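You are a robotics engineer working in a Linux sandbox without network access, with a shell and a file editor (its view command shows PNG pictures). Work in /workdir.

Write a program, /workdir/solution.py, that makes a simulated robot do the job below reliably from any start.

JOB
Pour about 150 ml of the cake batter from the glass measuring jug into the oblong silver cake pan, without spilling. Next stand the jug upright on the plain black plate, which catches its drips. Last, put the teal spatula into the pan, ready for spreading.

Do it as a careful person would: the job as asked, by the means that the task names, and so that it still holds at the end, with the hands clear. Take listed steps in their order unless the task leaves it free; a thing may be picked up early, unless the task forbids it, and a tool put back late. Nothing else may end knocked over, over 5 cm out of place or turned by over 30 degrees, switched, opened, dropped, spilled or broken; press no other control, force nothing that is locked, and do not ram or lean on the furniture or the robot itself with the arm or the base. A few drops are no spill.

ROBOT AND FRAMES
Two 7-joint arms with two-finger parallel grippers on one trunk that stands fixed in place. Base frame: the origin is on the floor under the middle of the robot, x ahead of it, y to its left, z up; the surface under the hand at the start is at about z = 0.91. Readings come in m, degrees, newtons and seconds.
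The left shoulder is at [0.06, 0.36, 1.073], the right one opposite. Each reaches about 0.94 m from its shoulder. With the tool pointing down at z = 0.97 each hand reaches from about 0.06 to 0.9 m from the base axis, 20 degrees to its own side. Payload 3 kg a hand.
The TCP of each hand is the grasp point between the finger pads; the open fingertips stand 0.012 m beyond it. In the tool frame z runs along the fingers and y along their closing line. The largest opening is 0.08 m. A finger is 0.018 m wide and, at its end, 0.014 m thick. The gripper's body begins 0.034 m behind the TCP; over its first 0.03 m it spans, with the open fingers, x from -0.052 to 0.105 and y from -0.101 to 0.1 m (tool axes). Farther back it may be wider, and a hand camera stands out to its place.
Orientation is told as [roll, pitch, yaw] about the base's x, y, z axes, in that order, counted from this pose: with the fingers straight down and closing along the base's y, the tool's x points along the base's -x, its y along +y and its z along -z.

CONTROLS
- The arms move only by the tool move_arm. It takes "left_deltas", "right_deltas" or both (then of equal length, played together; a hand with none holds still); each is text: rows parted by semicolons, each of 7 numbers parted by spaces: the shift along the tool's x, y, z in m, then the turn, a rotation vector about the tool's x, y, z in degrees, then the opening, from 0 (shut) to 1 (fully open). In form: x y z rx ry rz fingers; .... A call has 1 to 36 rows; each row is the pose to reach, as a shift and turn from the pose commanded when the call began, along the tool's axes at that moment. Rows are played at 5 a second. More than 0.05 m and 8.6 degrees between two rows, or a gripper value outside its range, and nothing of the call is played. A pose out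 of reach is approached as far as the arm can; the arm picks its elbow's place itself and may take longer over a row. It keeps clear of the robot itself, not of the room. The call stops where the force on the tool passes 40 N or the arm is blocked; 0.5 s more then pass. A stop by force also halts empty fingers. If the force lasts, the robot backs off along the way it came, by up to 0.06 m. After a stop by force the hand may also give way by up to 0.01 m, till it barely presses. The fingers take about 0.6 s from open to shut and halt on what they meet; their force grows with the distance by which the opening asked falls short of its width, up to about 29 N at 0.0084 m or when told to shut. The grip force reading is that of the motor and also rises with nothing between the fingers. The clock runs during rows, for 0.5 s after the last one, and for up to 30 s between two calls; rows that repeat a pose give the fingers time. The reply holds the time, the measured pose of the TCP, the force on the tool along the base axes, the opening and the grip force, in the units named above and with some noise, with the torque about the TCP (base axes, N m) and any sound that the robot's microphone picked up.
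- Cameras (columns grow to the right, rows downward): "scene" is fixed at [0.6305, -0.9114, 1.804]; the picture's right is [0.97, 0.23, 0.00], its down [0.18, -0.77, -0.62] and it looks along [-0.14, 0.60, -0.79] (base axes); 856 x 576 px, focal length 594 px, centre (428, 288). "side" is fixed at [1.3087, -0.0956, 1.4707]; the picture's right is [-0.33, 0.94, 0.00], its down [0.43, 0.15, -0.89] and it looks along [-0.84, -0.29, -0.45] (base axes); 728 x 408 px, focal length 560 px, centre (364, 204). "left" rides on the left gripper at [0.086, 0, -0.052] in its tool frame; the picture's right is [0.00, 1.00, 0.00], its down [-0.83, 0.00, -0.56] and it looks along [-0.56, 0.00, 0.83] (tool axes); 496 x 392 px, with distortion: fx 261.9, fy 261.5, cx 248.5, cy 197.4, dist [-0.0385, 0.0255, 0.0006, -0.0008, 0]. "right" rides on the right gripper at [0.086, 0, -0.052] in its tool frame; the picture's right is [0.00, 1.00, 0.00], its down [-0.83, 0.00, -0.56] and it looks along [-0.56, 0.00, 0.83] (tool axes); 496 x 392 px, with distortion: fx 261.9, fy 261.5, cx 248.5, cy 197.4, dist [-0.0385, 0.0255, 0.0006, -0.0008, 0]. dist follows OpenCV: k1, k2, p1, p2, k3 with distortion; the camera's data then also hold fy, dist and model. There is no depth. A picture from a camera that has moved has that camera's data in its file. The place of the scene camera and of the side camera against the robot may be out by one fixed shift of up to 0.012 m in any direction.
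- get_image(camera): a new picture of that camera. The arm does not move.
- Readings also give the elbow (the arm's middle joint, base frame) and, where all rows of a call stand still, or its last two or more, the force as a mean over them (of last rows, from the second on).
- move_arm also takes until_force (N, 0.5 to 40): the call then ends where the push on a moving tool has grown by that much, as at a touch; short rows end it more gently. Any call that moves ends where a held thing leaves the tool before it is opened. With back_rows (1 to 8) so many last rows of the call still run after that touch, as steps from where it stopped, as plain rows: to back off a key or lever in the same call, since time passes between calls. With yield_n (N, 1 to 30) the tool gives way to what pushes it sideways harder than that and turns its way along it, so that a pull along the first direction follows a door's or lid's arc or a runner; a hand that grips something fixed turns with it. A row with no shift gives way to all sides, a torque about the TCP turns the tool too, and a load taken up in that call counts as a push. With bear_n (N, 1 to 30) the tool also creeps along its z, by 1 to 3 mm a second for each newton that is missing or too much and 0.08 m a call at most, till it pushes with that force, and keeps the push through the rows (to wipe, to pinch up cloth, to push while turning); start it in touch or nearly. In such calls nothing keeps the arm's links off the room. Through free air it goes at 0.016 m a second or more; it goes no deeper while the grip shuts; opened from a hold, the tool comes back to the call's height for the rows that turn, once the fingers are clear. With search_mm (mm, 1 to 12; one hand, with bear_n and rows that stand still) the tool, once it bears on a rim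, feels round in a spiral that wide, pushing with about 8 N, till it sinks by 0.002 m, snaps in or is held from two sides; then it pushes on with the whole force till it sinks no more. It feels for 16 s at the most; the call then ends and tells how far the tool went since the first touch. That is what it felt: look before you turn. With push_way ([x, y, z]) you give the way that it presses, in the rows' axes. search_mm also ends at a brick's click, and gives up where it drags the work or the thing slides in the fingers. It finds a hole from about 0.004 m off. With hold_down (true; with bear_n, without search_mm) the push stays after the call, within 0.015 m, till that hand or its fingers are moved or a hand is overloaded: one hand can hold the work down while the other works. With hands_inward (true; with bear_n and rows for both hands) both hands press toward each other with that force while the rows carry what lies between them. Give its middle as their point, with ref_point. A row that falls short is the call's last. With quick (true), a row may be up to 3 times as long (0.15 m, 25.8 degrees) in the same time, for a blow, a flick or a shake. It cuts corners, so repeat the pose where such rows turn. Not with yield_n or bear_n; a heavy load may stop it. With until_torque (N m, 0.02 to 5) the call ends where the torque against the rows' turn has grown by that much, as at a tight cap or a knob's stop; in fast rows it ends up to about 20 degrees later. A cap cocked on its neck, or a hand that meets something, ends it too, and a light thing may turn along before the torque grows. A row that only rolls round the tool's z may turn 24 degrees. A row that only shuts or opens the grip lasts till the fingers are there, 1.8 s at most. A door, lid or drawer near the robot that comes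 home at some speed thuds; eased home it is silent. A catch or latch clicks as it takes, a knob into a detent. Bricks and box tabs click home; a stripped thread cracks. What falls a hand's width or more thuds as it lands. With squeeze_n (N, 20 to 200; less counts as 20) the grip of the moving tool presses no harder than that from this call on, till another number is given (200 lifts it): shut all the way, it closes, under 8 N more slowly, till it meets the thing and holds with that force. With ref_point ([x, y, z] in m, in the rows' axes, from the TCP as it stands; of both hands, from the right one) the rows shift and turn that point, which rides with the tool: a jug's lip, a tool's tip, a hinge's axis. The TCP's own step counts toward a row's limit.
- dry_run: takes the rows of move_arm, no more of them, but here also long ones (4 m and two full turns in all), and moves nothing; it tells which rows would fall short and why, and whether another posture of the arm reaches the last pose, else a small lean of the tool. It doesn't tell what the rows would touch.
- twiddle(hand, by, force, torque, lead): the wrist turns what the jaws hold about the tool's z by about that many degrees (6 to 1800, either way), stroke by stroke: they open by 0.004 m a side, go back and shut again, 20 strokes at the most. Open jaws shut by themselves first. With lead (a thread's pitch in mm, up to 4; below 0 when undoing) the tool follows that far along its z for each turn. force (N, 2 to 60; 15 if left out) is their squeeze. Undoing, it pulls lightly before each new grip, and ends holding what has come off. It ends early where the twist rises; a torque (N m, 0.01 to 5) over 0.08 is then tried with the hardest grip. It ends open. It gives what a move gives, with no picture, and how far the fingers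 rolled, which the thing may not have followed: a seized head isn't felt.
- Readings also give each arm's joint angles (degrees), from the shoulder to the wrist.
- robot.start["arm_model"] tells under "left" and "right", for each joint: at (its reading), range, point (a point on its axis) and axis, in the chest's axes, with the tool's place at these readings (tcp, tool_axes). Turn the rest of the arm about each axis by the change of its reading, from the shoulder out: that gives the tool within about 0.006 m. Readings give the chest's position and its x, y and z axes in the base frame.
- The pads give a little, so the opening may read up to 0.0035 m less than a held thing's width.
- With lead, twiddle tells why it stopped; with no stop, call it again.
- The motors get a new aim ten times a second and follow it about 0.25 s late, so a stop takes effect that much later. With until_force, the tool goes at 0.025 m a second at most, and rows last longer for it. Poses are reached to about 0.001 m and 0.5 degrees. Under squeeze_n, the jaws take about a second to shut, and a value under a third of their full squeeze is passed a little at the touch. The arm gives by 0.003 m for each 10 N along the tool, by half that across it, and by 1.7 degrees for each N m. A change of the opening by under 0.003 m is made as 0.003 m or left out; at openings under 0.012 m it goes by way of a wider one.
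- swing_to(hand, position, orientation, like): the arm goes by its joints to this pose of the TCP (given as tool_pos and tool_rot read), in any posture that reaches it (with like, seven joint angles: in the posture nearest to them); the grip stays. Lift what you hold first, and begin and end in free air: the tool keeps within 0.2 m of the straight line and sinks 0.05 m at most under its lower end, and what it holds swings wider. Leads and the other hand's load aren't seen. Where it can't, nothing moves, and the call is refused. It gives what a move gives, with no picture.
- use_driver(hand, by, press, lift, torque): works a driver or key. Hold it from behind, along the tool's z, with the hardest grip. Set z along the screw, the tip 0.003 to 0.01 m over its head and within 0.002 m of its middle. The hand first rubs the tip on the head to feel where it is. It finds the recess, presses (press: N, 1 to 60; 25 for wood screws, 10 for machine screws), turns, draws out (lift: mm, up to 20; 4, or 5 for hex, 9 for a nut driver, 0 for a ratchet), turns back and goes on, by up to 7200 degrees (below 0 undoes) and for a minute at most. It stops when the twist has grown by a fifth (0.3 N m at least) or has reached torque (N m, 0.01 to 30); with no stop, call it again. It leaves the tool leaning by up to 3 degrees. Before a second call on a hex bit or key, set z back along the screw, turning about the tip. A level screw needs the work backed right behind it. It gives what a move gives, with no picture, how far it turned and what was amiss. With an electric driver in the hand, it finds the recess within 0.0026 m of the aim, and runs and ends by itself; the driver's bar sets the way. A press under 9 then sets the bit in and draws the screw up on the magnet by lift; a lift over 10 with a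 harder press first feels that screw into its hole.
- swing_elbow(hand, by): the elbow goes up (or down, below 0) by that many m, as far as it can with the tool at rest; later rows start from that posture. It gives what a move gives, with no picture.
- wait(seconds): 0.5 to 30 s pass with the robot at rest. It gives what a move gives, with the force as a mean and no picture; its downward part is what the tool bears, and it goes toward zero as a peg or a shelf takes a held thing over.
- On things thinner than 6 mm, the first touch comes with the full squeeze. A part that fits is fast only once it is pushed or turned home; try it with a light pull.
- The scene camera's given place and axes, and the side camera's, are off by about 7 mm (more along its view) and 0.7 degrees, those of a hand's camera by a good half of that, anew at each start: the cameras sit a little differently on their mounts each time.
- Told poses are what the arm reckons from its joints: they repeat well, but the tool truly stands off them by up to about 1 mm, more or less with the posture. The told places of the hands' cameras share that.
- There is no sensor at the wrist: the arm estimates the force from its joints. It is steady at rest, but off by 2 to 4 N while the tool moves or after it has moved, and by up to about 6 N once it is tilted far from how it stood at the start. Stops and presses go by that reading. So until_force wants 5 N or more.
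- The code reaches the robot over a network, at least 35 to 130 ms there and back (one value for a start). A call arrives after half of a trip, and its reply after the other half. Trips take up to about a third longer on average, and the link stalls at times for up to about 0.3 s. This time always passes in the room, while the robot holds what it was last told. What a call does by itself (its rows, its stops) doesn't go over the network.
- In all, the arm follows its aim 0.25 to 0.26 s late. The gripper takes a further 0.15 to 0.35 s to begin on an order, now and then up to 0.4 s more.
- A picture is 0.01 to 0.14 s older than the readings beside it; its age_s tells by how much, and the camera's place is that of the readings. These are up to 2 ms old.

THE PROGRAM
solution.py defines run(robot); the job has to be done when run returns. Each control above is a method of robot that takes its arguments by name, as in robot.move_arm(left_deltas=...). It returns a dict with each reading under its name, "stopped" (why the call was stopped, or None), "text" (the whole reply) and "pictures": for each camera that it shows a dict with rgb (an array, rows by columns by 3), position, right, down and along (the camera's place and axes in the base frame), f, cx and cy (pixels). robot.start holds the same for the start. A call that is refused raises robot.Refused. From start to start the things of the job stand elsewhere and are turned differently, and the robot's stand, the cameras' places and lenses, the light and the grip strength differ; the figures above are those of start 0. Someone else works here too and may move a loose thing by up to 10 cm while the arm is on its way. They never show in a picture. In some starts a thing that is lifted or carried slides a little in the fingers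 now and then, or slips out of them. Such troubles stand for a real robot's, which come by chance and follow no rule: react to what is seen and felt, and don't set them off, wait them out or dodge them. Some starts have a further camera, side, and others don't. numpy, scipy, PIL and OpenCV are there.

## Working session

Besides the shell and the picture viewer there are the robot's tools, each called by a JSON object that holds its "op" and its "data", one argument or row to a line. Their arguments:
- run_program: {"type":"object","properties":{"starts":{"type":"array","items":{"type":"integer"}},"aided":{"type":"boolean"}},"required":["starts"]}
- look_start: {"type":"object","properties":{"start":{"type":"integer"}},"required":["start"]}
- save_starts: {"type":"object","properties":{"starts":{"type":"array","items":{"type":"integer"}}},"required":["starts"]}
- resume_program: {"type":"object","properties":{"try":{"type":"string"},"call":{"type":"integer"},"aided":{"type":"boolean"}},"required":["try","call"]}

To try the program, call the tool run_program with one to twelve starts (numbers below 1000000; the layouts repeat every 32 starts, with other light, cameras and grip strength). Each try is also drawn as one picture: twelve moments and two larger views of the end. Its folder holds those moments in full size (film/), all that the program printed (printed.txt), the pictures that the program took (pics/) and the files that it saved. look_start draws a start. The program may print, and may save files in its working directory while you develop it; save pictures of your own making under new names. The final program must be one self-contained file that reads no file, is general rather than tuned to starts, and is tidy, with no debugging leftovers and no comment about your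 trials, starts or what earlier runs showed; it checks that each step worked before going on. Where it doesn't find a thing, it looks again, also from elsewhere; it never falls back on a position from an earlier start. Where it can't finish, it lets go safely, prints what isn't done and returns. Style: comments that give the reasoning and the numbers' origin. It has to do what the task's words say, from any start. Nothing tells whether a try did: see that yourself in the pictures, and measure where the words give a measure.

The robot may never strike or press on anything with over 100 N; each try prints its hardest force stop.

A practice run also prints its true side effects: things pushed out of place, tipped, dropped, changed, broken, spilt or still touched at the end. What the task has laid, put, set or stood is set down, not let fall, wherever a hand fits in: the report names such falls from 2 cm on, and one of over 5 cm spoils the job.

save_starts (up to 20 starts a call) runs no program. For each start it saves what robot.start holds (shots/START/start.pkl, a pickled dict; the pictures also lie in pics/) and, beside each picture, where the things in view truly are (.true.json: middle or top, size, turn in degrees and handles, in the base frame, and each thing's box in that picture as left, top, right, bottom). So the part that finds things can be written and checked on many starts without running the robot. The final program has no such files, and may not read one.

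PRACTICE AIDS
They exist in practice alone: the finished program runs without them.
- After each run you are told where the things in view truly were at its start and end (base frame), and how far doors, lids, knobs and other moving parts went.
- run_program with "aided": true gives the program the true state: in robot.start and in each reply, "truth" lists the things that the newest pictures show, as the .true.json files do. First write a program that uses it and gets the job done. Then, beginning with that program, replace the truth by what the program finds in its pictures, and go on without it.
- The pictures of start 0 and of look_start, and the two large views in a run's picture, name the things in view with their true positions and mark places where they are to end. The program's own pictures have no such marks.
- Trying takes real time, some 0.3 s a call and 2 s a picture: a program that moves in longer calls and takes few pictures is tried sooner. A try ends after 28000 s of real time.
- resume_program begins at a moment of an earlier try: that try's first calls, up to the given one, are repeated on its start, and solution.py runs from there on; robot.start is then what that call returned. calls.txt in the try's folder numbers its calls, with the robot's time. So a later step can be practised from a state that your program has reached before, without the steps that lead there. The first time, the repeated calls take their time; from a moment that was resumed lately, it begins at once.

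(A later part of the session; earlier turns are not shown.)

View /workdir/pics/a.png

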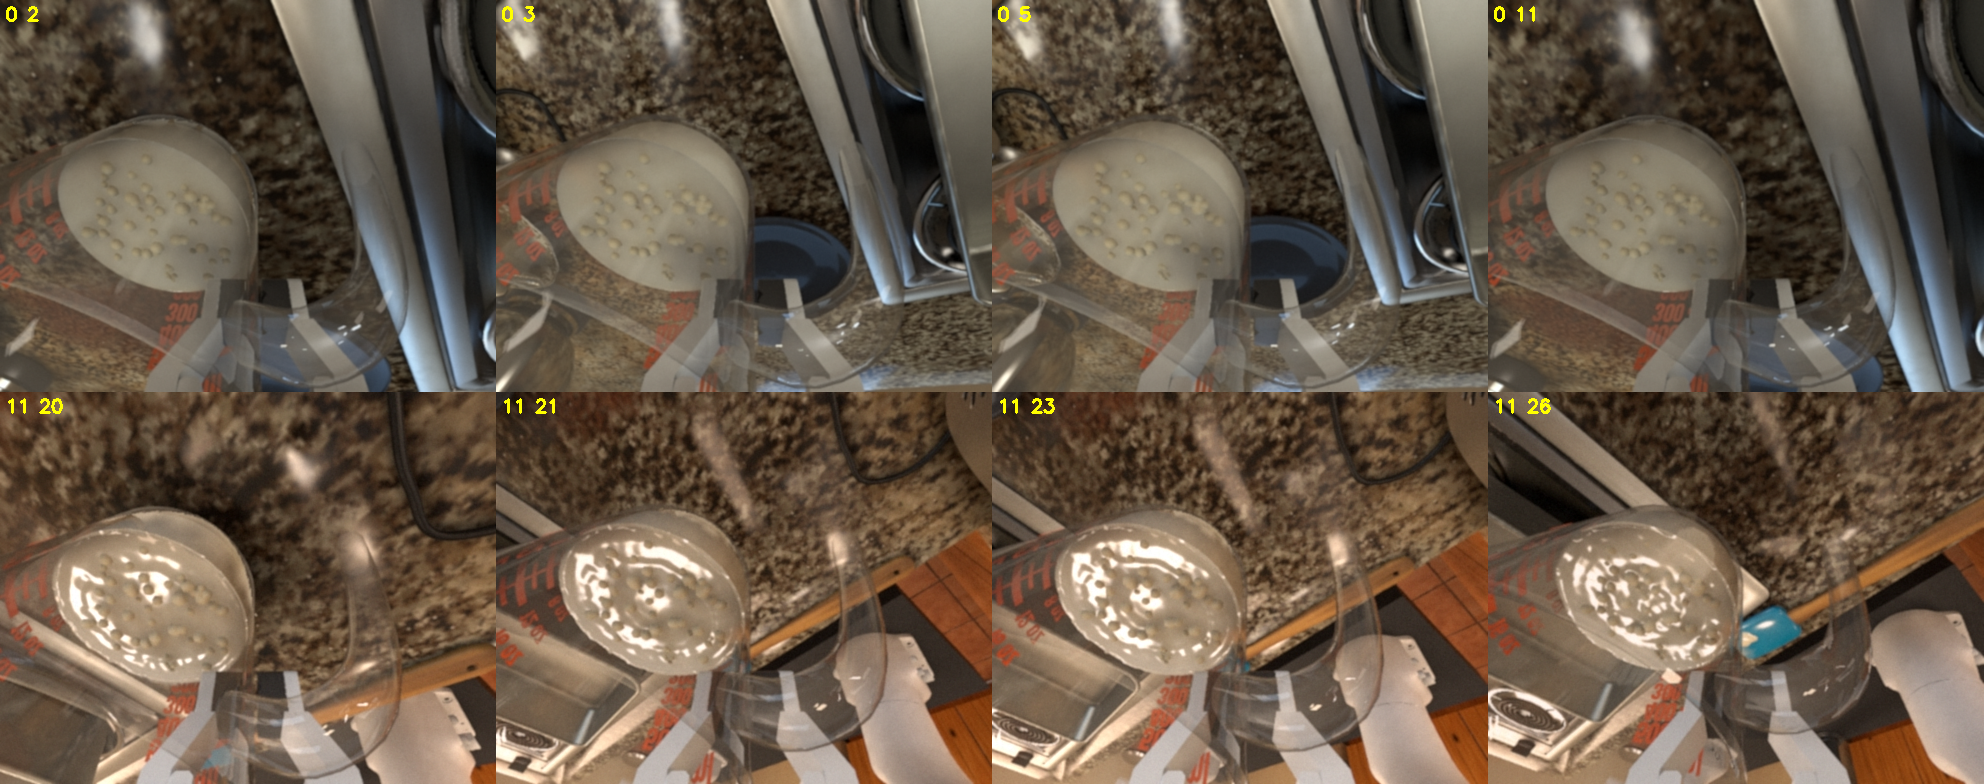

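```bash
cd /workdir; ls; wc -l src/*.py; cat src/a_head.py src/b_view.py
```

```text
T.npy
base_exp.py
build.sh
cams3.pkl
dev_grip.py
dev_rec.py
dev_truth.py
f1.py
f2.py
g1.py
g2.py
g3.py
g4.py
g5.py
lib_dev.py
m1.py
m2.py
m3.py
m4.py
m5.py
pics
runs
sets.pkl
shots
sol.py
solution.py
src
start0
t1.py
t2.py
t3.py
t4.py
t5.py
t6.py
t7.py
t8.py
t9.py
viz.py
   75 src/a_head.py
  221 src/b_view.py
  163 src/c_jug.py
   71 src/d_things.py
  102 src/e_arm.py
  211 src/f_job.py
  843 total
"""Pour 150 ml of batter into the cake pan, stand the jug on the black plate, lay the spatula in the pan.

The right hand does the work, and its camera the measuring.  Lengths are in m, angles in degrees
and volumes in ml.  The things' shapes were measured in pictures; their places are always looked up.
"""
import cv2
import numpy as np
from scipy.optimize import least_squares
from scipy.spatial.transform import Rotation

WANTED_ML = 150.0
COUNTER_Z = 0.91                            # from the task
UP = np.array([0.0, 0.0, 1.0])
TOOL_DOWN = np.diag([-1.0, 1.0, -1.0])      # the tool's axes at orientation [0, 0, 0]
CAMERA_AT = np.array([0.086, 0.0, -0.052])  # the hand camera's place and line of sight, in tool axes
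CAMERA_ALONG = np.array([-0.562, 0.0, 0.827])


class Trouble(Exception):
    """A step can't be finished."""


# ---------------------------------------------------------------- geometry

def turn(axis, degrees):
    return Rotation.from_euler(axis, degrees, degrees=True).as_matrix()


def heading(vector):
    return np.degrees(np.arctan2(vector[1], vector[0]))


def wrap(angle, middle=0.0):
    return (angle - middle + 180) % 360 - 180 + middle


class Pose:
    """A place p and axes R.  Poses chain with @ and carry points when called."""

    def __init__(self, p=(0, 0, 0), R=np.eye(3)):
        self.p, self.R = np.array(p, float), np.array(R, float)

    def __matmul__(self, other):
        return Pose(self(other.p), self.R @ other.R)

    def __call__(self, points):
        return np.asarray(points, float) @ self.R.T + self.p

    def inverse(self):
        return Pose(-self.R.T @ self.p, self.R.T)

    def shifted(self, by):
        return Pose(self.p + by, self.R)

    def nudged(self, step):
        """Shifted by step[:3] and turned by the rotation vector step[3:] (radians), in its own axes."""
        return self @ Pose(step[:3], Rotation.from_rotvec(step[3:6]).as_matrix())

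    @property
    def yaw(self):
        return heading(self.R[:, 0])

    @property
    def tilt(self):
        return np.degrees(np.arccos(min(1.0, self.R[2, 2])))


def level_pose(x, y, z, yaw):
    return Pose((x, y, z), turn('z', yaw))


def angle_between(a, b):
    return np.degrees(Rotation.from_matrix(a.R.T @ b.R).magnitude())


# ---------------------------------------------------------------- pictures

def blur(image, sigma):
    return cv2.GaussianBlur(image, (0, 0), sigma)


class View:
    """One picture with its camera.  A hand camera's view also knows the tool's pose and the opening."""

    def __init__(self, picture, opening=None, mount=np.zeros(6)):
        self.rgb = picture['rgb'].astype(np.float32)
        self.grey = self.rgb.mean(axis=2)
        # Red parts batter, steel and granite best from the black plate; its logarithm takes out the exposure.
        self.light = np.log(blur(self.rgb[..., 0], 0.7) + 15)
        self.edges = blur(np.tanh(np.hypot(*np.gradient(self.light)) / 0.08), 0.8)
        self.focal = np.array([picture['f'], picture.get('fy', picture['f'])])
        self.centre = np.array([picture['cx'], picture['cy']])
        self.dist = np.array(picture.get('dist', np.zeros(5)), float)
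        u, _, vt = np.linalg.svd(np.array([picture[k] for k in ('right', 'down', 'along')], float).T)
        self.told = Pose(picture['position'], u @ vt)
        self.correct(mount)
        self.clear = np.ones_like(self.grey)
        if opening is not None:
            axes = np.array([[0, 1, 0], np.cross(CAMERA_ALONG, [0, 1, 0]), CAMERA_ALONG]).T
            self.tool = self.told @ Pose(CAMERA_AT, axes).inverse()
            self.mask_fingers(opening)

    def correct(self, mount):
        self.pose = self.told.nudged(mount)

    def mask_fingers(self, opening):
        """Pad and shank as boxes (x, y from the pad's face, z), 3 mm larger than they are."""
        for side in (-1, 1):
            for half, outer, top, tip in ((0.012, 0.018, -0.010, 0.016), (0.014, 0.031, -0.040, -0.004)):
                corners = [(x, side * (opening / 2 + y), z)
                           for x in (-half, half) for y in (-0.004, outer) for z in (top, tip)]
                hull = cv2.convexHull(self.project(self.tool(corners)).astype(np.int32))
                cv2.fillConvexPoly(self.clear, hull, 0)

    def project(self, points):
        q = (points - self.pose.p) @ self.pose.R
        depth = np.maximum(q[..., 2], 0.01)
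        x, y = np.clip(q[..., 0] / depth, -2, 2), np.clip(q[..., 1] / depth, -2, 2)
        k1, k2, p1, p2, k3 = self.dist
        r2 = x * x + y * y
        radial = 1 + r2 * (k1 + r2 * (k2 + r2 * k3))
        bent = np.stack([x * radial + 2 * p1 * x * y + p2 * (r2 + 2 * x * x),
                         y * radial + 2 * p2 * x * y + p1 * (r2 + 2 * y * y)], axis=-1)
        return bent * self.focal + self.centre

    def on_plane(self, pixels, z):
        """Where the pixels' rays meet the level plane at height z."""
        flat = ((pixels - self.centre) / self.focal).reshape(-1, 1, 2)
        flat = cv2.undistortPoints(flat, np.eye(3), self.dist).reshape(-1, 2)
        rays = np.c_[flat, np.ones(len(flat))] @ self.pose.R.T
        return self.pose.p + rays * ((z - self.pose.p[2]) / rays[:, 2:])

    def sample(self, image, points):
        """The image's values at a two-dimensional array of points in the room; 0 outside the picture."""
        pixels = self.project(points).astype(np.float32)
        return cv2.remap(image, pixels[..., 0], pixels[..., 1], cv2.INTER_LINEAR)

    def sees(self, points):
        return self.sample(self.clear, points) > 0.99


def plan_grid(middle, half, z, step):
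    """Points of a level square.  Sampling a view there gives a plan: rows along x, columns along y."""
    ticks = np.arange(-half, half, step)
    x, y = np.meshgrid(middle[0] + ticks, middle[1] + ticks, indexing='ij')
    return np.stack([x, y, np.full_like(x, z)], axis=-1)


def calibrate_mount(views, middle):
    """The hand camera's offset on its mount, and the median misfit.

    The camera sits several mm off its told place, too much for a finger that goes into a jug.  The
    offset is the one with which the granite's specks fall on the same spots in all views.
    """
    grid = plan_grid(middle, 0.2, COUNTER_Z, 0.001)
    sift, found = cv2.SIFT_create(1200), []
    for view in views:
        plan = np.clip(view.sample(view.grey, grid) * 1.5, 0, 255).astype(np.uint8)
        seen = cv2.erode(view.sees(grid).astype(np.uint8), np.ones((9, 9), np.uint8))
        keys, words = sift.detectAndCompute(plan, seen)
        if len(keys) > 20:
            spots = grid[0, 0] + 0.001 * np.array([(key.pt[1], key.pt[0], 0) for key in keys])
            found.append((view, spots, words, view.project(spots)))
    pairs = []
    for i, (a, spots_a, words_a, pixels_a) in enumerate(found):
        for b, spots_b, words_b, pixels_b in found[:i]:
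            same = np.array([(m.queryIdx, m.trainIdx) for m, n in cv2.BFMatcher().knnMatch(words_a, words_b, k=2)
                             if m.distance < 0.7 * n.distance
                             and np.linalg.norm(spots_a[m.queryIdx] - spots_b[m.trainIdx]) < 0.025])
            if len(same) > 10:
                pairs.append((a, pixels_a[same[:, 0]], b, pixels_b[same[:, 1]]))
    if len(pairs) < 3:
        return None, np.inf

    def misfit(mount):
        for view in views:
            view.correct(mount)
        gaps = [(a.on_plane(pa, COUNTER_Z) - b.on_plane(pb, COUNTER_Z))[:, :2].ravel() for a, pa, b, pb in pairs]
        return np.concatenate(gaps + [0.1 * mount])

    fit = least_squares(misfit, np.zeros(6), loss='cauchy', f_scale=0.0005, x_scale=0.001)
    return fit.x, np.median(np.abs(misfit(fit.x)))


def peak(values):
    """Index of each row's largest value, between samples by a parabola, and that value."""
    rows, k = np.arange(len(values)), np.clip(values.argmax(axis=1), 1, values.shape[1] - 2)
    before, top, after = values[rows, k - 1], values[rows, k], values[rows, k + 1]
    return k + np.clip((after - before) / np.maximum(2 * (2 * top - before - after), 1e-9), -1, 1), top


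class Shape:
    """A rectangle with round corners, or a circle, about the origin."""

    def __init__(self, half_x, half_y, corner):
        self.core, self.corner = np.array([half_x, half_y]) - corner, corner

    def distance(self, points):
        """From the outline; below 0 inside it."""
        q = np.abs(points[..., :2]) - self.core
        return np.linalg.norm(np.maximum(q, 0), axis=-1) + np.minimum(q.max(axis=-1), 0) - self.corner

    def outline(self, count):
        """Evenly spaced points on the outline, and their outward normals."""
        bearing = np.radians(np.arange(0.5, 361))
        normals = np.c_[np.cos(bearing), np.sin(bearing), 0 * bearing]
        points = self.corner * normals + np.sign(normals) * np.r_[self.core, 0]
        length = np.r_[0, np.cumsum(np.linalg.norm(np.diff(points, axis=0), axis=1))]
        wanted = np.arange(count) * length[-1] / count
        return [np.array([np.interp(wanted, length, c) for c in part.T]).T for part in (points, normals)]


def circle(radius):
    return Shape(radius, radius, radius)


class Plan:
    """A view redrawn from straight above, true to scale for things at height z."""

    def __init__(self, view, middle, half, z, step):
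        self.view, self.step = view, step
        self.grid = plan_grid(middle, half, z, step)
        self.seen = view.sees(self.grid).astype(np.float32)

    def mean(self, image, shape, inner, outer, yaw=0.0):
        """For the shape set down on each cell: the image's mean over the band from inner to outer beside
        its outline, and the share of that band that is in sight."""
        cells = int((np.linalg.norm(shape.core) + shape.corner + max(outer, 0)) / self.step) + 1
        points = plan_grid((0.5 * self.step,) * 2, (cells + 0.5) * self.step, 0, self.step)
        distance = shape.distance(points @ turn('z', yaw))
        band = np.clip(np.minimum(distance - inner, outer - distance) / self.step + 0.5, 0, 1).astype(np.float32)
        total, share = (cv2.filter2D(layer, -1, band / band.sum(), borderType=cv2.BORDER_CONSTANT)
                        for layer in (self.view.sample(image, self.grid) * self.seen, self.seen))
        return total / np.maximum(share, 0.05), share

    def peaks(self, score, count=1, apart=0.06):
        """The highest separate peaks of a score for each cell: their values and places."""
        score, found = score.copy(), []
        for _ in range(count):
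            best = np.unravel_index(score.argmax(), score.shape)
            found.append((float(score[best]), self.grid[best]))
            score[np.linalg.norm(self.grid - self.grid[best], axis=-1) < apart] = -np.inf
        return found


def falling(profiles):
    """Where the picture gets darker on the way out."""
    return -np.gradient(profiles, axis=1)


def rising(profiles):
    return np.gradient(profiles, axis=1)


def ridge(profiles):
    """Where a bright line crosses; the samples are half a pixel apart."""
    return profiles - np.maximum(np.roll(profiles, 4, axis=1), np.roll(profiles, -4, axis=1))


def fit_outline(view, image, shape, pose, response, spread, reaches=(6, 3)):
    """Lay a level shape onto the strongest responses within so many pixels of its outline.

    spread tells how far x, y, z, yaw (radians) and the shape's size may be off; 0 holds one fixed.  Gives
    the pose, the growth in size, the share of the outline in sight and the share of that which fits.
    """
    spread, x = np.array(spread, float), np.zeros(5)
    points, normals = shape.outline(120)

    def placed(x):
        step = x * spread
        return pose.shifted(step[:3]) @ Pose(R=turn('z', np.degrees(step[3]))), step[4]

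    for reach in reaches:
        here, growth = placed(x)
        edge, out = here(points + growth * normals), normals @ here.R.T
        along = np.cross(UP, out)
        # On a slanted view a step along the normal moves across the outline by this many pixels a metre.
        u, v = [(view.project(edge + 0.001 * way) - view.project(edge)) / 0.001 for way in (out, along)]
        scale = np.abs(u[:, 0] * v[:, 1] - u[:, 1] * v[:, 0]) / (np.linalg.norm(v, axis=1) + 1e-6) + 1e-6
        offsets = np.arange(-reach - 2, reach + 2.1, 0.5) / scale[:, None]
        probes = edge[:, None] + offsets[..., None] * out[:, None]
        seen = view.sees(probes).all(axis=1)
        if seen.sum() < 20:
            return pose, 0.0, 0.0, 0.0
        profiles = sum(view.sample(image, probes + side * (along / scale[:, None])[:, None]) for side in (-1, 0, 1))
        k, strength = peak(response(profiles / 3)[seen, 4:-4])
        pixels = view.project(edge[seen] + ((0.5 * k - reach) / scale[seen])[:, None] * out[seen])

        def misfit(x):
            here, growth = placed(x)
            gaps = (shape.distance(here.inverse()(view.on_plane(pixels, here.p[2]))) - growth) * scale[seen]
            return np.r_[gaps * (strength > 0), 0.3 * x]

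        for softness in (reach / 3, 0.5):
            x = least_squares(misfit, x, loss='cauchy', f_scale=softness, max_nfev=15).x
    return (*placed(x), seen.mean(), np.mean((np.abs(misfit(x)[:-5]) < 1) & (strength > 0.01)))
```

```bash
cd /workdir; cat src/c_jug.py src/d_things.py
```

```text
# ---------------------------------------------------------------- the jug

# The jug's frame: origin under the middle of its foot, x toward the spout, z up.  Its wall is a cone.
JUG_FLARE = 0.125                       # growth of the radius with height
JUG_OUTER, JUG_INNER = 0.0472, 0.0435   # the wall's radii, carried down to z = 0
JUG_FLOOR = 0.005
JUG_LIP = np.array([0.071, 0.0, 0.108])

# Clear glass hardly shows, so the jug is tracked by its two red scales.  For each: its bearing from
# the spout, the heights of its long and short bars, and its lettering as boxes (from and to in degrees
# beside the spine, middle height and half height in mm).
JUG_SCALES = (
    (-49.4, (24.6, 41.6, 56.1, 70.2), (16.5, 33.8, 49.2, 63.1),
     [(-14.6, 15.0, 88.6, 6.5), (-24.0, -18.4, 70.2, 5.3), (-41.4, -38.4, 56.1, 5.3), (-33.4, -18.4, 56.1, 5.3),
      (-21.4, -18.0, 41.6, 5.3), (-34.2, -18.8, 24.6, 5.3)]
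     + [(a, b, z, 4.0) for z in (56.1, 70.2) for a, b in ((20.4, 27.8), (30.8, 39.4))]
     + [(a, b, z, 4.0) for z in (24.6, 41.6) for a, b in ((21.4, 26.2), (29.2, 38.0))]),
    (108.2, (20.0, 35.2, 48.8, 61.0, 72.8), (12.0, 27.8, 42.2, 55.0, 67.0),
     [(-7.8, 8.4, 87.0, 6.2), (-34.5, -17.8, 20.0, 5.6)]
     + [(-38.2, -17.4, z, 5.6) for z in (35.2, 48.8, 61.0, 72.8)]
     + [(a, b, z, 4.0) for z in (48.8, 61.0, 72.8) for a, b in ((20.0, 27.8), (30.0, 38.8))]
     + [(a, b, z, 4.0) for z in (20.0, 35.2) for a, b in ((20.6, 25.4), (28.0, 37.0))]))


def jug_ink():
    """The red print as points 0.5 mm apart: their places, outward normals and inked areas."""
    bearing, z = np.meshgrid(np.arange(-180, 180, 0.5), np.arange(5, 100, 0.5))
    ink = np.zeros_like(z)
    for spine, long_bars, short_bars, letters in JUG_SCALES:
        strokes = ([(-15.3, 15.3, h, 1.8) for h in long_bars] + [(-9.3, 9.3, h, 1.1) for h in short_bars]
                   + [(-1.1, 1.1, 45.0, 33.0)])
        for boxes, cover in ((letters, 0.75), (strokes, 1.0)):
            for a, b, h, half in boxes:
                inside = (bearing >= spine + a) & (bearing <= spine + b)
                ink = np.maximum(ink, cover * inside * np.clip((half - abs(z - h)) / 0.5 + 0.5, 0, 1))
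    bearing, z, ink = np.radians(bearing[ink > 0]), z[ink > 0] / 1000, ink[ink > 0]
    radius = JUG_OUTER + JUG_FLARE * z
    normals = np.c_[np.cos(bearing), np.sin(bearing), np.full_like(z, -JUG_FLARE)]
    return np.c_[normals[:, :2] * radius[:, None], z], normals, ink * radius * np.radians(0.5) * 0.0005


INK_POINTS, INK_NORMALS, INK_AREAS = jug_ink()


def volume(depth):
    """What the jug holds when the batter stands at this height on its axis."""
    cube = lambda z: (JUG_INNER + JUG_FLARE * z) ** 3
    return 1e6 * np.pi * (cube(depth) - cube(JUG_FLOOR)) / (3 * JUG_FLARE)


def redness(view):
    return (view.rgb[..., 0] - view.rgb[..., 1]) / (view.grey + 20)


def ink_in_view(view, jug, depth, every=1):
    """Pixels and projected areas of the ink that the batter doesn't hide; which of it is on the near wall."""
    points = jug(INK_POINTS[::every])
    sight = view.pose.p - points
    facing = np.sum(sight * (INK_NORMALS[::every] @ jug.R.T), axis=1)
    shown = (facing > 0) | (points[:, 2] > jug((0, 0, depth))[2])
    distance = np.maximum(-sight @ view.pose.R[:, 2], 0.02)
    area = INK_AREAS[::every] * every * shown * np.abs(facing) * view.focal[0] ** 2 / distance ** 3
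    return view.project(points), area, facing > 0


class PrintMatch:
    """Compares a view with the print as it would look, both cut to detail of the strokes' size."""

    def __init__(self, view, jug, depth, sigma):
        self.view, self.depth, self.sigma = view, depth, sigma
        pixels = ink_in_view(view, jug, depth, 7)[0]
        size = np.array(view.grey.shape[::-1])
        self.corner = np.clip(pixels.min(axis=0) - 25, 0, size - 8).astype(int)
        far = np.clip(pixels.max(axis=0) + 25, self.corner + 8, size).astype(int)
        window = np.s_[self.corner[1]:far[1], self.corner[0]:far[0]]
        self.clear = view.clear[window]
        self.seen = self.detail(blur(redness(view)[window], sigma))
        self.used = (blur(sum(self.draw(jug)), 2 + sigma) > 0.03) & (self.clear > 0)

    def detail(self, image):
        wide = 3 + 2 * self.sigma
        return image - blur(image * self.clear, wide) / (blur(self.clear, wide) + 1e-6)

    def draw(self, jug):
        """The share of each pixel that ink covers, on the near and on the far wall."""
        pixels, area, near = ink_in_view(self.view, jug, self.depth)
        height, width = self.clear.shape
        pixels = pixels - self.corner
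        inside = np.all((pixels >= 0) & (pixels < (width - 1, height - 1)), axis=1)
        cell, part = pixels[inside].astype(int), pixels[inside] % 1
        index = (near[inside] * height + cell[:, 1]) * width + cell[:, 0]
        total = sum(np.bincount(index + dx + dy * width,
                                area[inside] * abs(1 - dx - part[:, 0]) * abs(1 - dy - part[:, 1]), 2 * height * width)
                    for dx in (0, 1) for dy in (0, 1))
        return total.reshape(2, height, width).astype(np.float32)

    def compare(self, jug):
        """The misfit at each pixel, and the share of the view's detail that the print explains."""
        seen = self.seen[self.used]
        if len(seen) < 100:
            return np.zeros(len(seen)), 0.0
        # The camera smears colour by about a pixel.  Far ink is paler, so each wall gets its own gain.
        drawn = np.array([self.detail(blur(wall, np.hypot(self.sigma, 1.0)))[self.used] for wall in self.draw(jug)])
        gains = np.maximum(np.linalg.solve(drawn @ drawn.T + 1e-2 * np.eye(2), drawn @ seen), 0)
        misfit = (seen - gains @ drawn) / seen.std()
        return misfit, 1 - np.mean(misfit ** 2)


def fit_print(views, place, depth, spread, sigmas=(2.5, 0.7)):
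    """Lay the print onto the views.  place(step, view) is the jug's pose for a step from the first guess,
    spread how large that step's parts may be expected to be.  Gives the step and the match (0 to 1)."""
    spread = np.array(spread)
    step, match = np.zeros(len(spread)), 0.0
    for sigma in sigmas:
        matches = [PrintMatch(view, place(step * spread, view), depth, sigma) for view in views]

        def misfit(x):
            # Neighbouring pixels err alike, so about 100 of them count as one measurement.
            return np.concatenate([0.1 * m.compare(place(x * spread, m.view))[0] for m in matches] + [x])

        def slopes(x):
            here = misfit(x)
            return np.array([(misfit(x + 0.02 * e) - here) / 0.02 for e in np.eye(len(x))]).T

        step = least_squares(misfit, step, slopes, loss='soft_l1', f_scale=0.3, max_nfev=10, xtol=1e-3, ftol=1e-4).x
        match = np.mean([m.compare(place(step * spread, m.view))[1] for m in matches])
    return step * spread, match


def wall_cut(depth, slope, bearing):
    """Where the surface z = depth + slope * x meets the inner wall, in the jug's frame."""
    rise = slope * np.cos(bearing)
    z = (depth + JUG_INNER * rise) / (1 - JUG_FLARE * rise)
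    radius = JUG_INNER + JUG_FLARE * z
    return np.stack([radius * np.cos(bearing), radius * np.sin(bearing), z], axis=-1)


def edge_contrast(view, jug, depths, slope):
    """For each bearing and depth: how much brighter the view is inside the batter's edge than outside,
    and whether that counts.  It doesn't on the near side, where the surface meets the batter's own flank."""
    bearing = np.radians(np.arange(0, 360, 3.0))[:, None]
    local = wall_cut(depths, slope, bearing)
    edge, out = jug(local), np.stack([np.cos(bearing), np.sin(bearing), 0 * bearing], axis=-1) @ jug.R.T
    sight = edge - view.pose.p
    pixel = np.linalg.norm(sight, axis=-1, keepdims=True) / view.focal[0]
    # Green tells pale batter from the red print as well as from a dark ground.
    green = np.log(blur(view.rgb[..., 1], 0.6) + 15)
    inner, outer = edge - 1.3 * pixel * out, edge + 1.3 * pixel * out
    counts = view.sees(inner) & view.sees(outer) & (np.sum(sight * out, axis=-1) > 0) & (local[..., 2] > JUG_FLOOR)
    return (view.sample(green, inner) - view.sample(green, outer)) * counts, counts


def read_surface(views, jug, slopes=(0.0,), low=0.007, high=0.080):
    """The batter's height on the jug's axis, its slope toward the spout, and the share of its edge that shows."""
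    depths, best = np.arange(low, high, 0.0002), (-np.inf,)
    for slope in slopes:
        contrast, counts = map(np.concatenate, zip(*[edge_contrast(view, jug, depths, slope) for view in views]))
        score = blur((np.tanh(contrast / 0.25).sum(axis=0) / (counts.sum(axis=0) + 20))[None], 1.5)[0]
        k = score.argmax()
        best = max(best, (score[k], depths[k], slope, np.sum(contrast[:, k] > 0.04) / (counts[:, k].sum() + 1)))
    return best[1:]


# ---------------------------------------------------------------- pan, plate and spatula

ANYWHERE = ((0.68, -0.25), 0.5)         # middle and half width of the square that the right hand can work in

# The pan's frame: origin in the middle of the rim, x along its length.
PAN_RIM = Shape(0.169, 0.119, 0.024)
PAN_RIM_Z = 0.981                       # it stands on the hob
PAN_DEPTH = 0.055

PLATE = circle(0.099)
PLATE_RIM_Z, PLATE_WELL_Z = 0.929, 0.919


def spot_pan(view, middle, half):
    """The pan is smooth inside a sharp rim.  Gives how well the best place fits that, and the pan's pose."""
    plan, best = Plan(view, middle, half, PAN_RIM_Z, 0.004), (-np.inf, None)
    for yaw in np.arange(-90, 90, 4.0):
        rim, share = plan.mean(view.edges, PAN_RIM, -0.003, 0.003, yaw)
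        wall = plan.mean(view.edges, PAN_RIM, -0.016, -0.007, yaw)[0]
        inside = plan.mean(view.edges, PAN_RIM, -1, -0.007, yaw)[0]
        score, place = plan.peaks((rim - wall - inside) * (share > 0.55))[0]
        if score > best[0]:
            best = score, level_pose(*place, yaw)
    return best


def spot_plate(view, middle, half):
    """The plate is a disc that is darker and smoother than the granite round it."""
    plan = Plan(view, middle, half, PLATE_RIM_Z, 0.002)
    rough_out, share = plan.mean(view.edges, PLATE, 0.0, 0.012)
    rough_in = plan.mean(view.edges, PLATE, -1, -0.004)[0]
    light_out = plan.mean(view.light, PLATE, 0.001, 0.010)[0]
    light_in = plan.mean(view.light, PLATE, -0.010, -0.001)[0]
    light_all = plan.mean(view.light, PLATE, -1, -0.001)[0]
    darker = np.maximum(light_out - np.maximum(light_in, light_all), 0)
    return plan.peaks(np.sqrt(darker * np.maximum(rough_out - rough_in, 0)) * (share > 0.35))[0]


def spot_batter(view, middle, half, count):
    """Places that may be the jug's: its batter is a pale, fairly smooth disc about 0.04 m over the counter."""
    plan, disc = Plan(view, middle, half, COUNTER_Z + 0.04, 0.002), circle(0.0485)
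    inside, share = plan.mean(view.light, disc, -0.012, -0.002)
    whole = plan.mean(view.light, disc, -1, -0.002)[0]
    outside = plan.mean(view.light, disc, 0.002, 0.012)[0]
    rough = plan.mean(view.edges, disc, -1, -0.004)[0]
    return plan.peaks((np.minimum(inside, whole) - outside) * np.maximum(0.7 - rough, 0) * (share > 0.7), count)


# Batter runs out into a level disc 8.5 mm deep, which is what the fall of the level in the jug gives.
PUDDLE_DEPTH = 0.00853
PUDDLE_Z = -0.052                       # of its top, in the pan's frame


def measure_puddle(view, middle, radius):
    """The puddle's middle, its radius, and the share of its edge that shows; radius is what it last was."""
    bearing = np.radians(np.arange(0, 360, 6.0))
    out = np.c_[np.cos(bearing), np.sin(bearing), 0 * bearing]
    radii = np.arange(max(radius - 0.008, 0.004), min(radius + 0.045, 0.1), 0.001)
    best = (-np.inf,)
    for centre in plan_grid(middle, 0.0151, middle[2], 0.003).reshape(-1, 3):
        rings = view.sample(view.light, centre + radii[None, :, None] * out[:, None])
        score = np.tanh((rings[:, :-4] - rings[:, 4:]) / 0.05).mean(axis=0)
        best = max(best, (score.max(), radii[score.argmax() + 2], tuple(centre)))
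    _, radius, centre = best
    pose, growth, seen, fits = fit_outline(view, view.light, circle(radius), Pose(centre), falling,
                                           (0.005, 0.005, 0, 0, 0.005), (3, 2))
    return pose.p, radius + growth, seen * fits


def puddle_ml(radius):
    return 1e6 * np.pi * radius ** 2 * PUDDLE_DEPTH
```

```bash
cd /workdir; cat src/e_arm.py src/f_job.py
```

```text
# ---------------------------------------------------------------- the arms

OPEN = 0.08
ROW_TIME = 0.2
MID_YAW = 40.0      # the right wrist turns about 165 degrees to either side of this yaw


def tool_yaw(pose):
    """The part of the tool's turn that is about the vertical."""
    _, _, z, w = Rotation.from_matrix(pose.R @ TOOL_DOWN).as_quat()
    return wrap(np.degrees(2 * np.arctan2(z, w)), MID_YAW)


def tool_pose(place, yaw=0.0, pitch=0.0):
    return Pose(place, turn('z', yaw) @ turn('y', pitch) @ TOOL_DOWN)


def viewpoint(target, distance, yaw, pitch):
    """The tool's pose with its camera aimed at the target.  At pitch 34 it looks straight down."""
    pose = tool_pose(target, yaw, pitch)
    return pose.shifted(-pose.R @ (distance * CAMERA_ALONG + CAMERA_AT))


class Arm:
    """Moves are worked out from the measured pose, so that stops and sag leave no error behind."""

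    def __init__(self, robot, side):
        self.robot, self.side, self.reply = robot, side, robot.start
        self.opening = OPEN
        self.yaw = tool_yaw(self.pose)      # counted on through full turns, as the wrist does
        self.mount = np.zeros(6)

    @property
    def pose(self):
        return Pose(self.reply[f'{self.side}_tool_pos'], turn('xyz', self.reply[f'{self.side}_tool_rot']) @ TOOL_DOWN)

    @property
    def width(self):
        return self.reply[f'{self.side}_gripper_width']

    def rows(self, poses):
        steps = [self.pose.inverse() @ pose for pose in poses]
        rows = [(*s.p, *Rotation.from_matrix(s.R).as_rotvec(degrees=True), self.opening / OPEN) for s in steps]
        return {f'{self.side}_deltas': ';'.join(' '.join(f'{value:.5f}' for value in row) for row in rows)}

    def path(self, goal, speed=0.22, rate=40.0, about=np.zeros(3)):
        """Poses a row apart that take the tool's point 'about' straight to its goal, easing in and out.
        The yaw goes the way that the wrist can, which may be the long way round."""
        start, swing = self.pose, tool_yaw(goal) - self.yaw
        rest = Rotation.from_matrix(start.R.T @ turn('z', -swing) @ goal.R).as_rotvec()
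        angle, shift = abs(swing) + np.degrees(np.linalg.norm(rest)), goal(about) - start(about)
        length = np.linalg.norm(shift) + np.radians(angle) * np.linalg.norm(about)
        count = int(max(length / speed, angle / rate) / ROW_TIME) + 2
        steps = np.r_[0.5, np.ones(count - 2), 0.5] if count > 2 else np.ones(1)
        poses = []
        for part in np.cumsum(steps) / steps.sum():
            R = turn('z', part * swing) @ start.R @ Rotation.from_rotvec(part * rest).as_matrix()
            poses.append(Pose(start(about) + part * shift - R @ about, R))
        return poses

    def play(self, poses, **options):
        """Play the poses as rows.  Gives why that was stopped, or None."""
        for first in range(0, len(poses), 36):
            part = poses[first:first + 36]
            self.reply = self.robot.move_arm(**self.rows(part), **options)
            nearest = int(np.argmin([angle_between(pose, self.pose) for pose in part]))
            for pose in part[:nearest] + [self.pose]:
                self.yaw = wrap(tool_yaw(pose), self.yaw)
            if self.reply['stopped']:
                return self.reply['stopped']
        return None

    def is_at(self, goal):
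        return np.linalg.norm(self.pose.p - goal.p) < 0.008 and angle_between(self.pose, goal) < 4

    def move(self, goal, **pace):
        stopped = self.play(self.path(goal, **pace))
        if not self.is_at(goal):
            raise Trouble(f'the {self.side} hand fell short ({stopped or "out of reach"})')

    def reaches(self, goal):
        poses = self.path(goal)
        return 'fall short' not in self.robot.dry_run(**self.rows(poses[::-len(poses) // 36][::-1]))['text']

    def set_fingers(self, opening):
        # Up to 0.75 s pass before the fingers begin, and they take 0.6 s.
        self.opening = opening
        self.play([self.pose] * 6)

    def picture(self):
        return View(self.robot.get_image(camera=self.side)['pictures'][self.side], self.width, self.mount)

    def look(self, target, distance, yaw=0.0, pitch=20.0):
        """A view of the target; a flatter one, from nearer the robot, if the one asked for is out of reach."""
        for lean in np.arange(pitch, -21, -6):
            pose = viewpoint(target, distance, yaw, lean)
            if self.reaches(pose.shifted(0.015 * UP)):
                self.play(self.path(pose) + [pose])
                break
        return self.picture()


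# ---------------------------------------------------------------- the job

SHOULDER = np.array([0.06, -0.36, 1.073])
LEFT_REST = tool_pose((0.40, 0.22, 1.30))
# Spots on the counter to look over from 0.5 m, and the hand's yaw for each.
OVERVIEWS = [((x, y, COUNTER_Z), yaw) for x, y, yaw in
             ((0.64, -0.33, 0), (0.70, -0.20, -25), (0.55, -0.42, 0), (0.80, -0.38, 0), (0.60, -0.05, 20))]
CARRY_Z = PAN_RIM_Z + 0.04
POUR_HEADING = -110.0       # toward the robot's right, where the wrist can tip farthest
READY_TILT = 35.0
JUG_WIDTHS, HANDLE_WIDTHS = (0.040, 0.062), (0.010, 0.032)
HAND = Shape(0.04, 0.101, 0.01)


def jug_grip(side):
    return Pose((-0.076, 0, 0.077), turn('y', -6) @ turn('z', 90 * side) @ TOOL_DOWN)


def pouring(spot, tilt):
    """The jug's pose with its lip over the spot and its lowest point 25 mm above the pan's rim."""
    R = turn('z', POUR_HEADING) @ turn('y', tilt)
    foot = R @ ((JUG_OUTER, 0, 0) - JUG_LIP)
    return Pose(np.r_[spot[:2], PAN_RIM_Z + 0.025 - min(foot[2], 0)] - R @ JUG_LIP, R)


class Job:
    def __init__(self, robot):
        self.robot, self.right, self.left = robot, Arm(robot, 'right'), Arm(robot, 'left')
        self.pan = self.plate = self.depth = None
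        self.grip = self.widths = self.home = None
        self.tilt = 0.0

    def search(self, name, find):
        for target, yaw in OVERVIEWS:
            found = find(self.right.look(np.array(target), 0.5, yaw), *ANYWHERE)
            if found is not None:
                return found
        raise Trouble(f'the {name} is nowhere to be seen')

    # ---- holding things

    @property
    def held(self):
        return self.right.pose @ self.grip.inverse()

    def holds(self):
        return self.grip is not None and self.widths[0] < self.right.width < self.widths[1]

    def close_on(self, thing, grip, widths):
        goal = thing @ grip
        stopped = self.right.play(self.right.path(goal, speed=0.04))
        if stopped or not self.right.is_at(goal):
            raise Trouble(f'the way in is not free ({stopped})')
        self.right.set_fingers(0.0)
        self.grip, self.widths, self.home = grip, widths, thing
        if not self.holds():
            raise Trouble('the fingers missed')

    def carry(self, goal, speed=0.12, rate=30.0):
        for _ in range(4):
            path = self.right.path(goal @ self.grip, speed, rate, self.grip.inverse().p)
            stopped = self.right.play(path)
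            if not self.holds():
                raise Trouble('the load slipped out of the fingers')
            if self.right.is_at(path[-1]):
                return
            if 'held' not in str(stopped):
                break
        raise Trouble(f'the load did not get there ({stopped or "out of reach"})')

    def set_down(self, goal, opening):
        self.carry(goal.shifted(0.025 * UP), speed=0.08)
        self.right.play(self.right.path(goal.shifted(-0.012 * UP) @ self.grip, speed=0.012), until_force=5)
        self.right.play([self.right.pose.shifted(-0.0015 * UP)] * 2)
        where = self.held
        self.right.set_fingers(opening)
        self.grip = None
        self.right.move(self.right.pose @ Pose((0, 0, -0.055)), speed=0.08)
        return where

    # ---- the jug

    def measure_jug(self):
        guess = self.search('jug', lambda view, *area: find_batter(view, *area, self.pan))
        views = [self.right.look(guess.p + 0.02 * UP, 0.28, *slant) for slant in ((45, 0), (0, 25), (-20, -15), (-75, -5))]
        mount, misfit = calibrate_mount(views, guess.p)
        if misfit < 0.001:
            self.right.mount = mount
        for view in views:
            view.correct(self.right.mount)
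        jug, self.depth = find_jug(views, guess)
        if jug is None:
            raise Trouble('the jug is not where it was')
        return jug

    def take_jug(self):
        jug = self.measure_jug()

        def cost(side):
            tool = jug @ jug_grip(side)
            return np.linalg.norm((tool(CAMERA_AT) - self.pan.p)[:2]) + 0.14 * (side < 0) + (abs(tool_yaw(tool) - MID_YAW) > 160)

        grip = jug_grip(min((1, -1), key=cost))
        self.right.opening = 0.07
        above = jug @ grip @ Pose((0, 0, -0.065))
        self.right.move(above.shifted(0.04 * UP))
        self.right.move(above)
        jug = refit_jug(self.right.picture(), jug, self.depth)
        if jug is None:
            raise Trouble('the jug was moved')
        self.right.move(jug @ grip @ Pose((0, 0, -0.045)))
        self.close_on(jug, grip, JUG_WIDTHS)
        self.carry(jug.shifted(0.02 * UP), speed=0.03)
        self.carry(level_pose(*jug.p[:2], CARRY_Z, jug.yaw), speed=0.06)

    def turn_over_pan(self, yaw):
        place = *(self.pan.p[:2] + (-0.1, -0.03)), CARRY_Z
        self.carry(level_pose(*place, self.held.yaw), rate=20)
        self.carry(level_pose(*place, yaw))

    def tip(self, spot, tilt, rate):
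        count = int(abs(tilt - self.tilt) / rate / ROW_TIME) + 1
        stopped = self.right.play([pouring(spot, t) @ self.grip for t in np.linspace(self.tilt, tilt, count + 1)[1:]])
        self.tilt = self.held.tilt if stopped else tilt
        if not self.holds():
            raise Trouble('the jug slipped out of the fingers')

    def pour(self):
        self.left.move(LEFT_REST)
        self.pan = self.search('pan', find_pan)
        self.plate = self.search('plate', find_plate)
        self.take_jug()
        spot = self.pan((-0.055, 0, PUDDLE_Z))
        self.turn_over_pan(POUR_HEADING)
        self.carry(pouring(spot, READY_TILT), rate=20)
        self.tilt = READY_TILT
        view = self.left.look(spot, 0.40, -35, -6)
        pan = find_pan(view, self.pan.p, 0.35)
        middle, radius = pan((-0.055, 0, PUDDLE_Z)), 0.0
        history = []
        self.tip(spot, 45, 10)
        while self.tilt < 112:
            reply = self.robot.wait(seconds=0.5) if False else self.right.reply
            view = self.left.picture()
            m, r, share = measure_puddle(view, middle, radius)
            if share > 0.6 and r > 0.008:
                middle, radius = m, r
            history.append((reply['time'], puddle_ml(radius)))
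            (t0, v0), (t1, v1) = history[-3:][0], history[-1]
            flow = (v1 - v0) / max(t1 - t0, 0.5)
            log('pour t %.2f tilt %.1f r %.1f share %.2f V %.1f flow %.1f w %.4f' % (t1, self.tilt, r * 1000, share, v1, flow, self.right.width), (m - pan.p).round(4))
            if v1 + 1.0 * flow + 1 > WANTED_ML:
                break
            wanted = np.clip((WANTED_ML - v1) / 5, 2.5, 10)
            self.tip(spot, self.tilt + np.clip(0.4 + 0.3 * (wanted - flow), -2, 2), 12)
        self.tip(spot, READY_TILT, 30)
        self.robot.wait(seconds=1)
        m, r, share = measure_puddle(self.left.picture(), middle, radius)
        log('final r %.1f share %.2f V %.1f' % (r * 1000, share, puddle_ml(r)))
        self.left.move(LEFT_REST)

    def stand_jug(self):
        outward = heading(self.plate.p - SHOULDER)
        self.turn_over_pan(outward)
        goal = level_pose(*self.plate.p[:2], PLATE_WELL_Z, outward)
        self.carry(goal @ Pose((-0.14, 0, CARRY_Z - PLATE_WELL_Z + 0.02)))
        self.right.picture()
        for short in np.arange(0, 0.026, 0.005):
            if self.right.reaches(goal @ Pose((-short - 0.002, 0, 0.05)) @ self.grip):
                break
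        log('short', short)
        goal = goal @ Pose((-short, 0, 0))
        self.carry(goal.shifted(0.05 * UP))
        self.right.picture()
        jug = self.set_down(goal, 0.07)
        log('jug set', jug.p, jug.tilt)
        self.right.picture()
        self.right.move((jug @ Pose((-0.04, 0, 0.06)) @ jug.inverse()) @ self.right.pose)
        self.right.opening = OPEN
        for slant in ((0, 20), (-20, -10), (-60, -5)):
            self.right.look(jug.p + 0.04 * UP, 0.28, *slant)

    def lay_spatula(self):
        self.pan = find_pan(self.right.look(self.pan.p, 0.4), *ANYWHERE)
        spatula = self.search('spatula', find_spatula)
        spatula = find_spatula(self.right.look(spatula.p, 0.27, wrap(spatula.yaw - 180, MID_YAW), 28), spatula.p, 0.3)
        grip = Pose((-0.02, 0, 0.009), turn('z', 180) @ TOOL_DOWN)
        self.right.opening = 0.045
        self.right.move((spatula @ Pose((0.06, 0, 0.08))) @ grip)
        spatula = find_spatula(self.right.picture(), spatula.p, 0.3)
        self.right.move(spatula.shifted(0.03 * UP) @ grip)
        self.close_on(spatula, grip, HANDLE_WIDTHS)
        log('spatula width', self.right.width)
        self.carry(level_pose(*spatula.p[:2], CARRY_Z, spatula.yaw), speed=0.08)
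        self.right.picture()
        lay = min((self.pan.yaw + 180 + slant for slant in (-25, 25)), key=lambda yaw: abs(wrap(yaw - spatula.yaw)))
        goal = level_pose(*self.pan((0.004, 0, 0))[:2], PAN_RIM_Z - PAN_DEPTH + 0.005, lay)
        self.carry(level_pose(*goal.p[:2], CARRY_Z, lay))
        self.right.picture()
        where = self.set_down(goal, 0.04)
        log('spatula set', where.p, self.right.reply['right_wrist_force'])
        self.right.look(self.pan.p, 0.36)


def run(robot):
    job = Job(robot)
    job.pour()
    job.stand_jug()
    job.lay_spatula()
```

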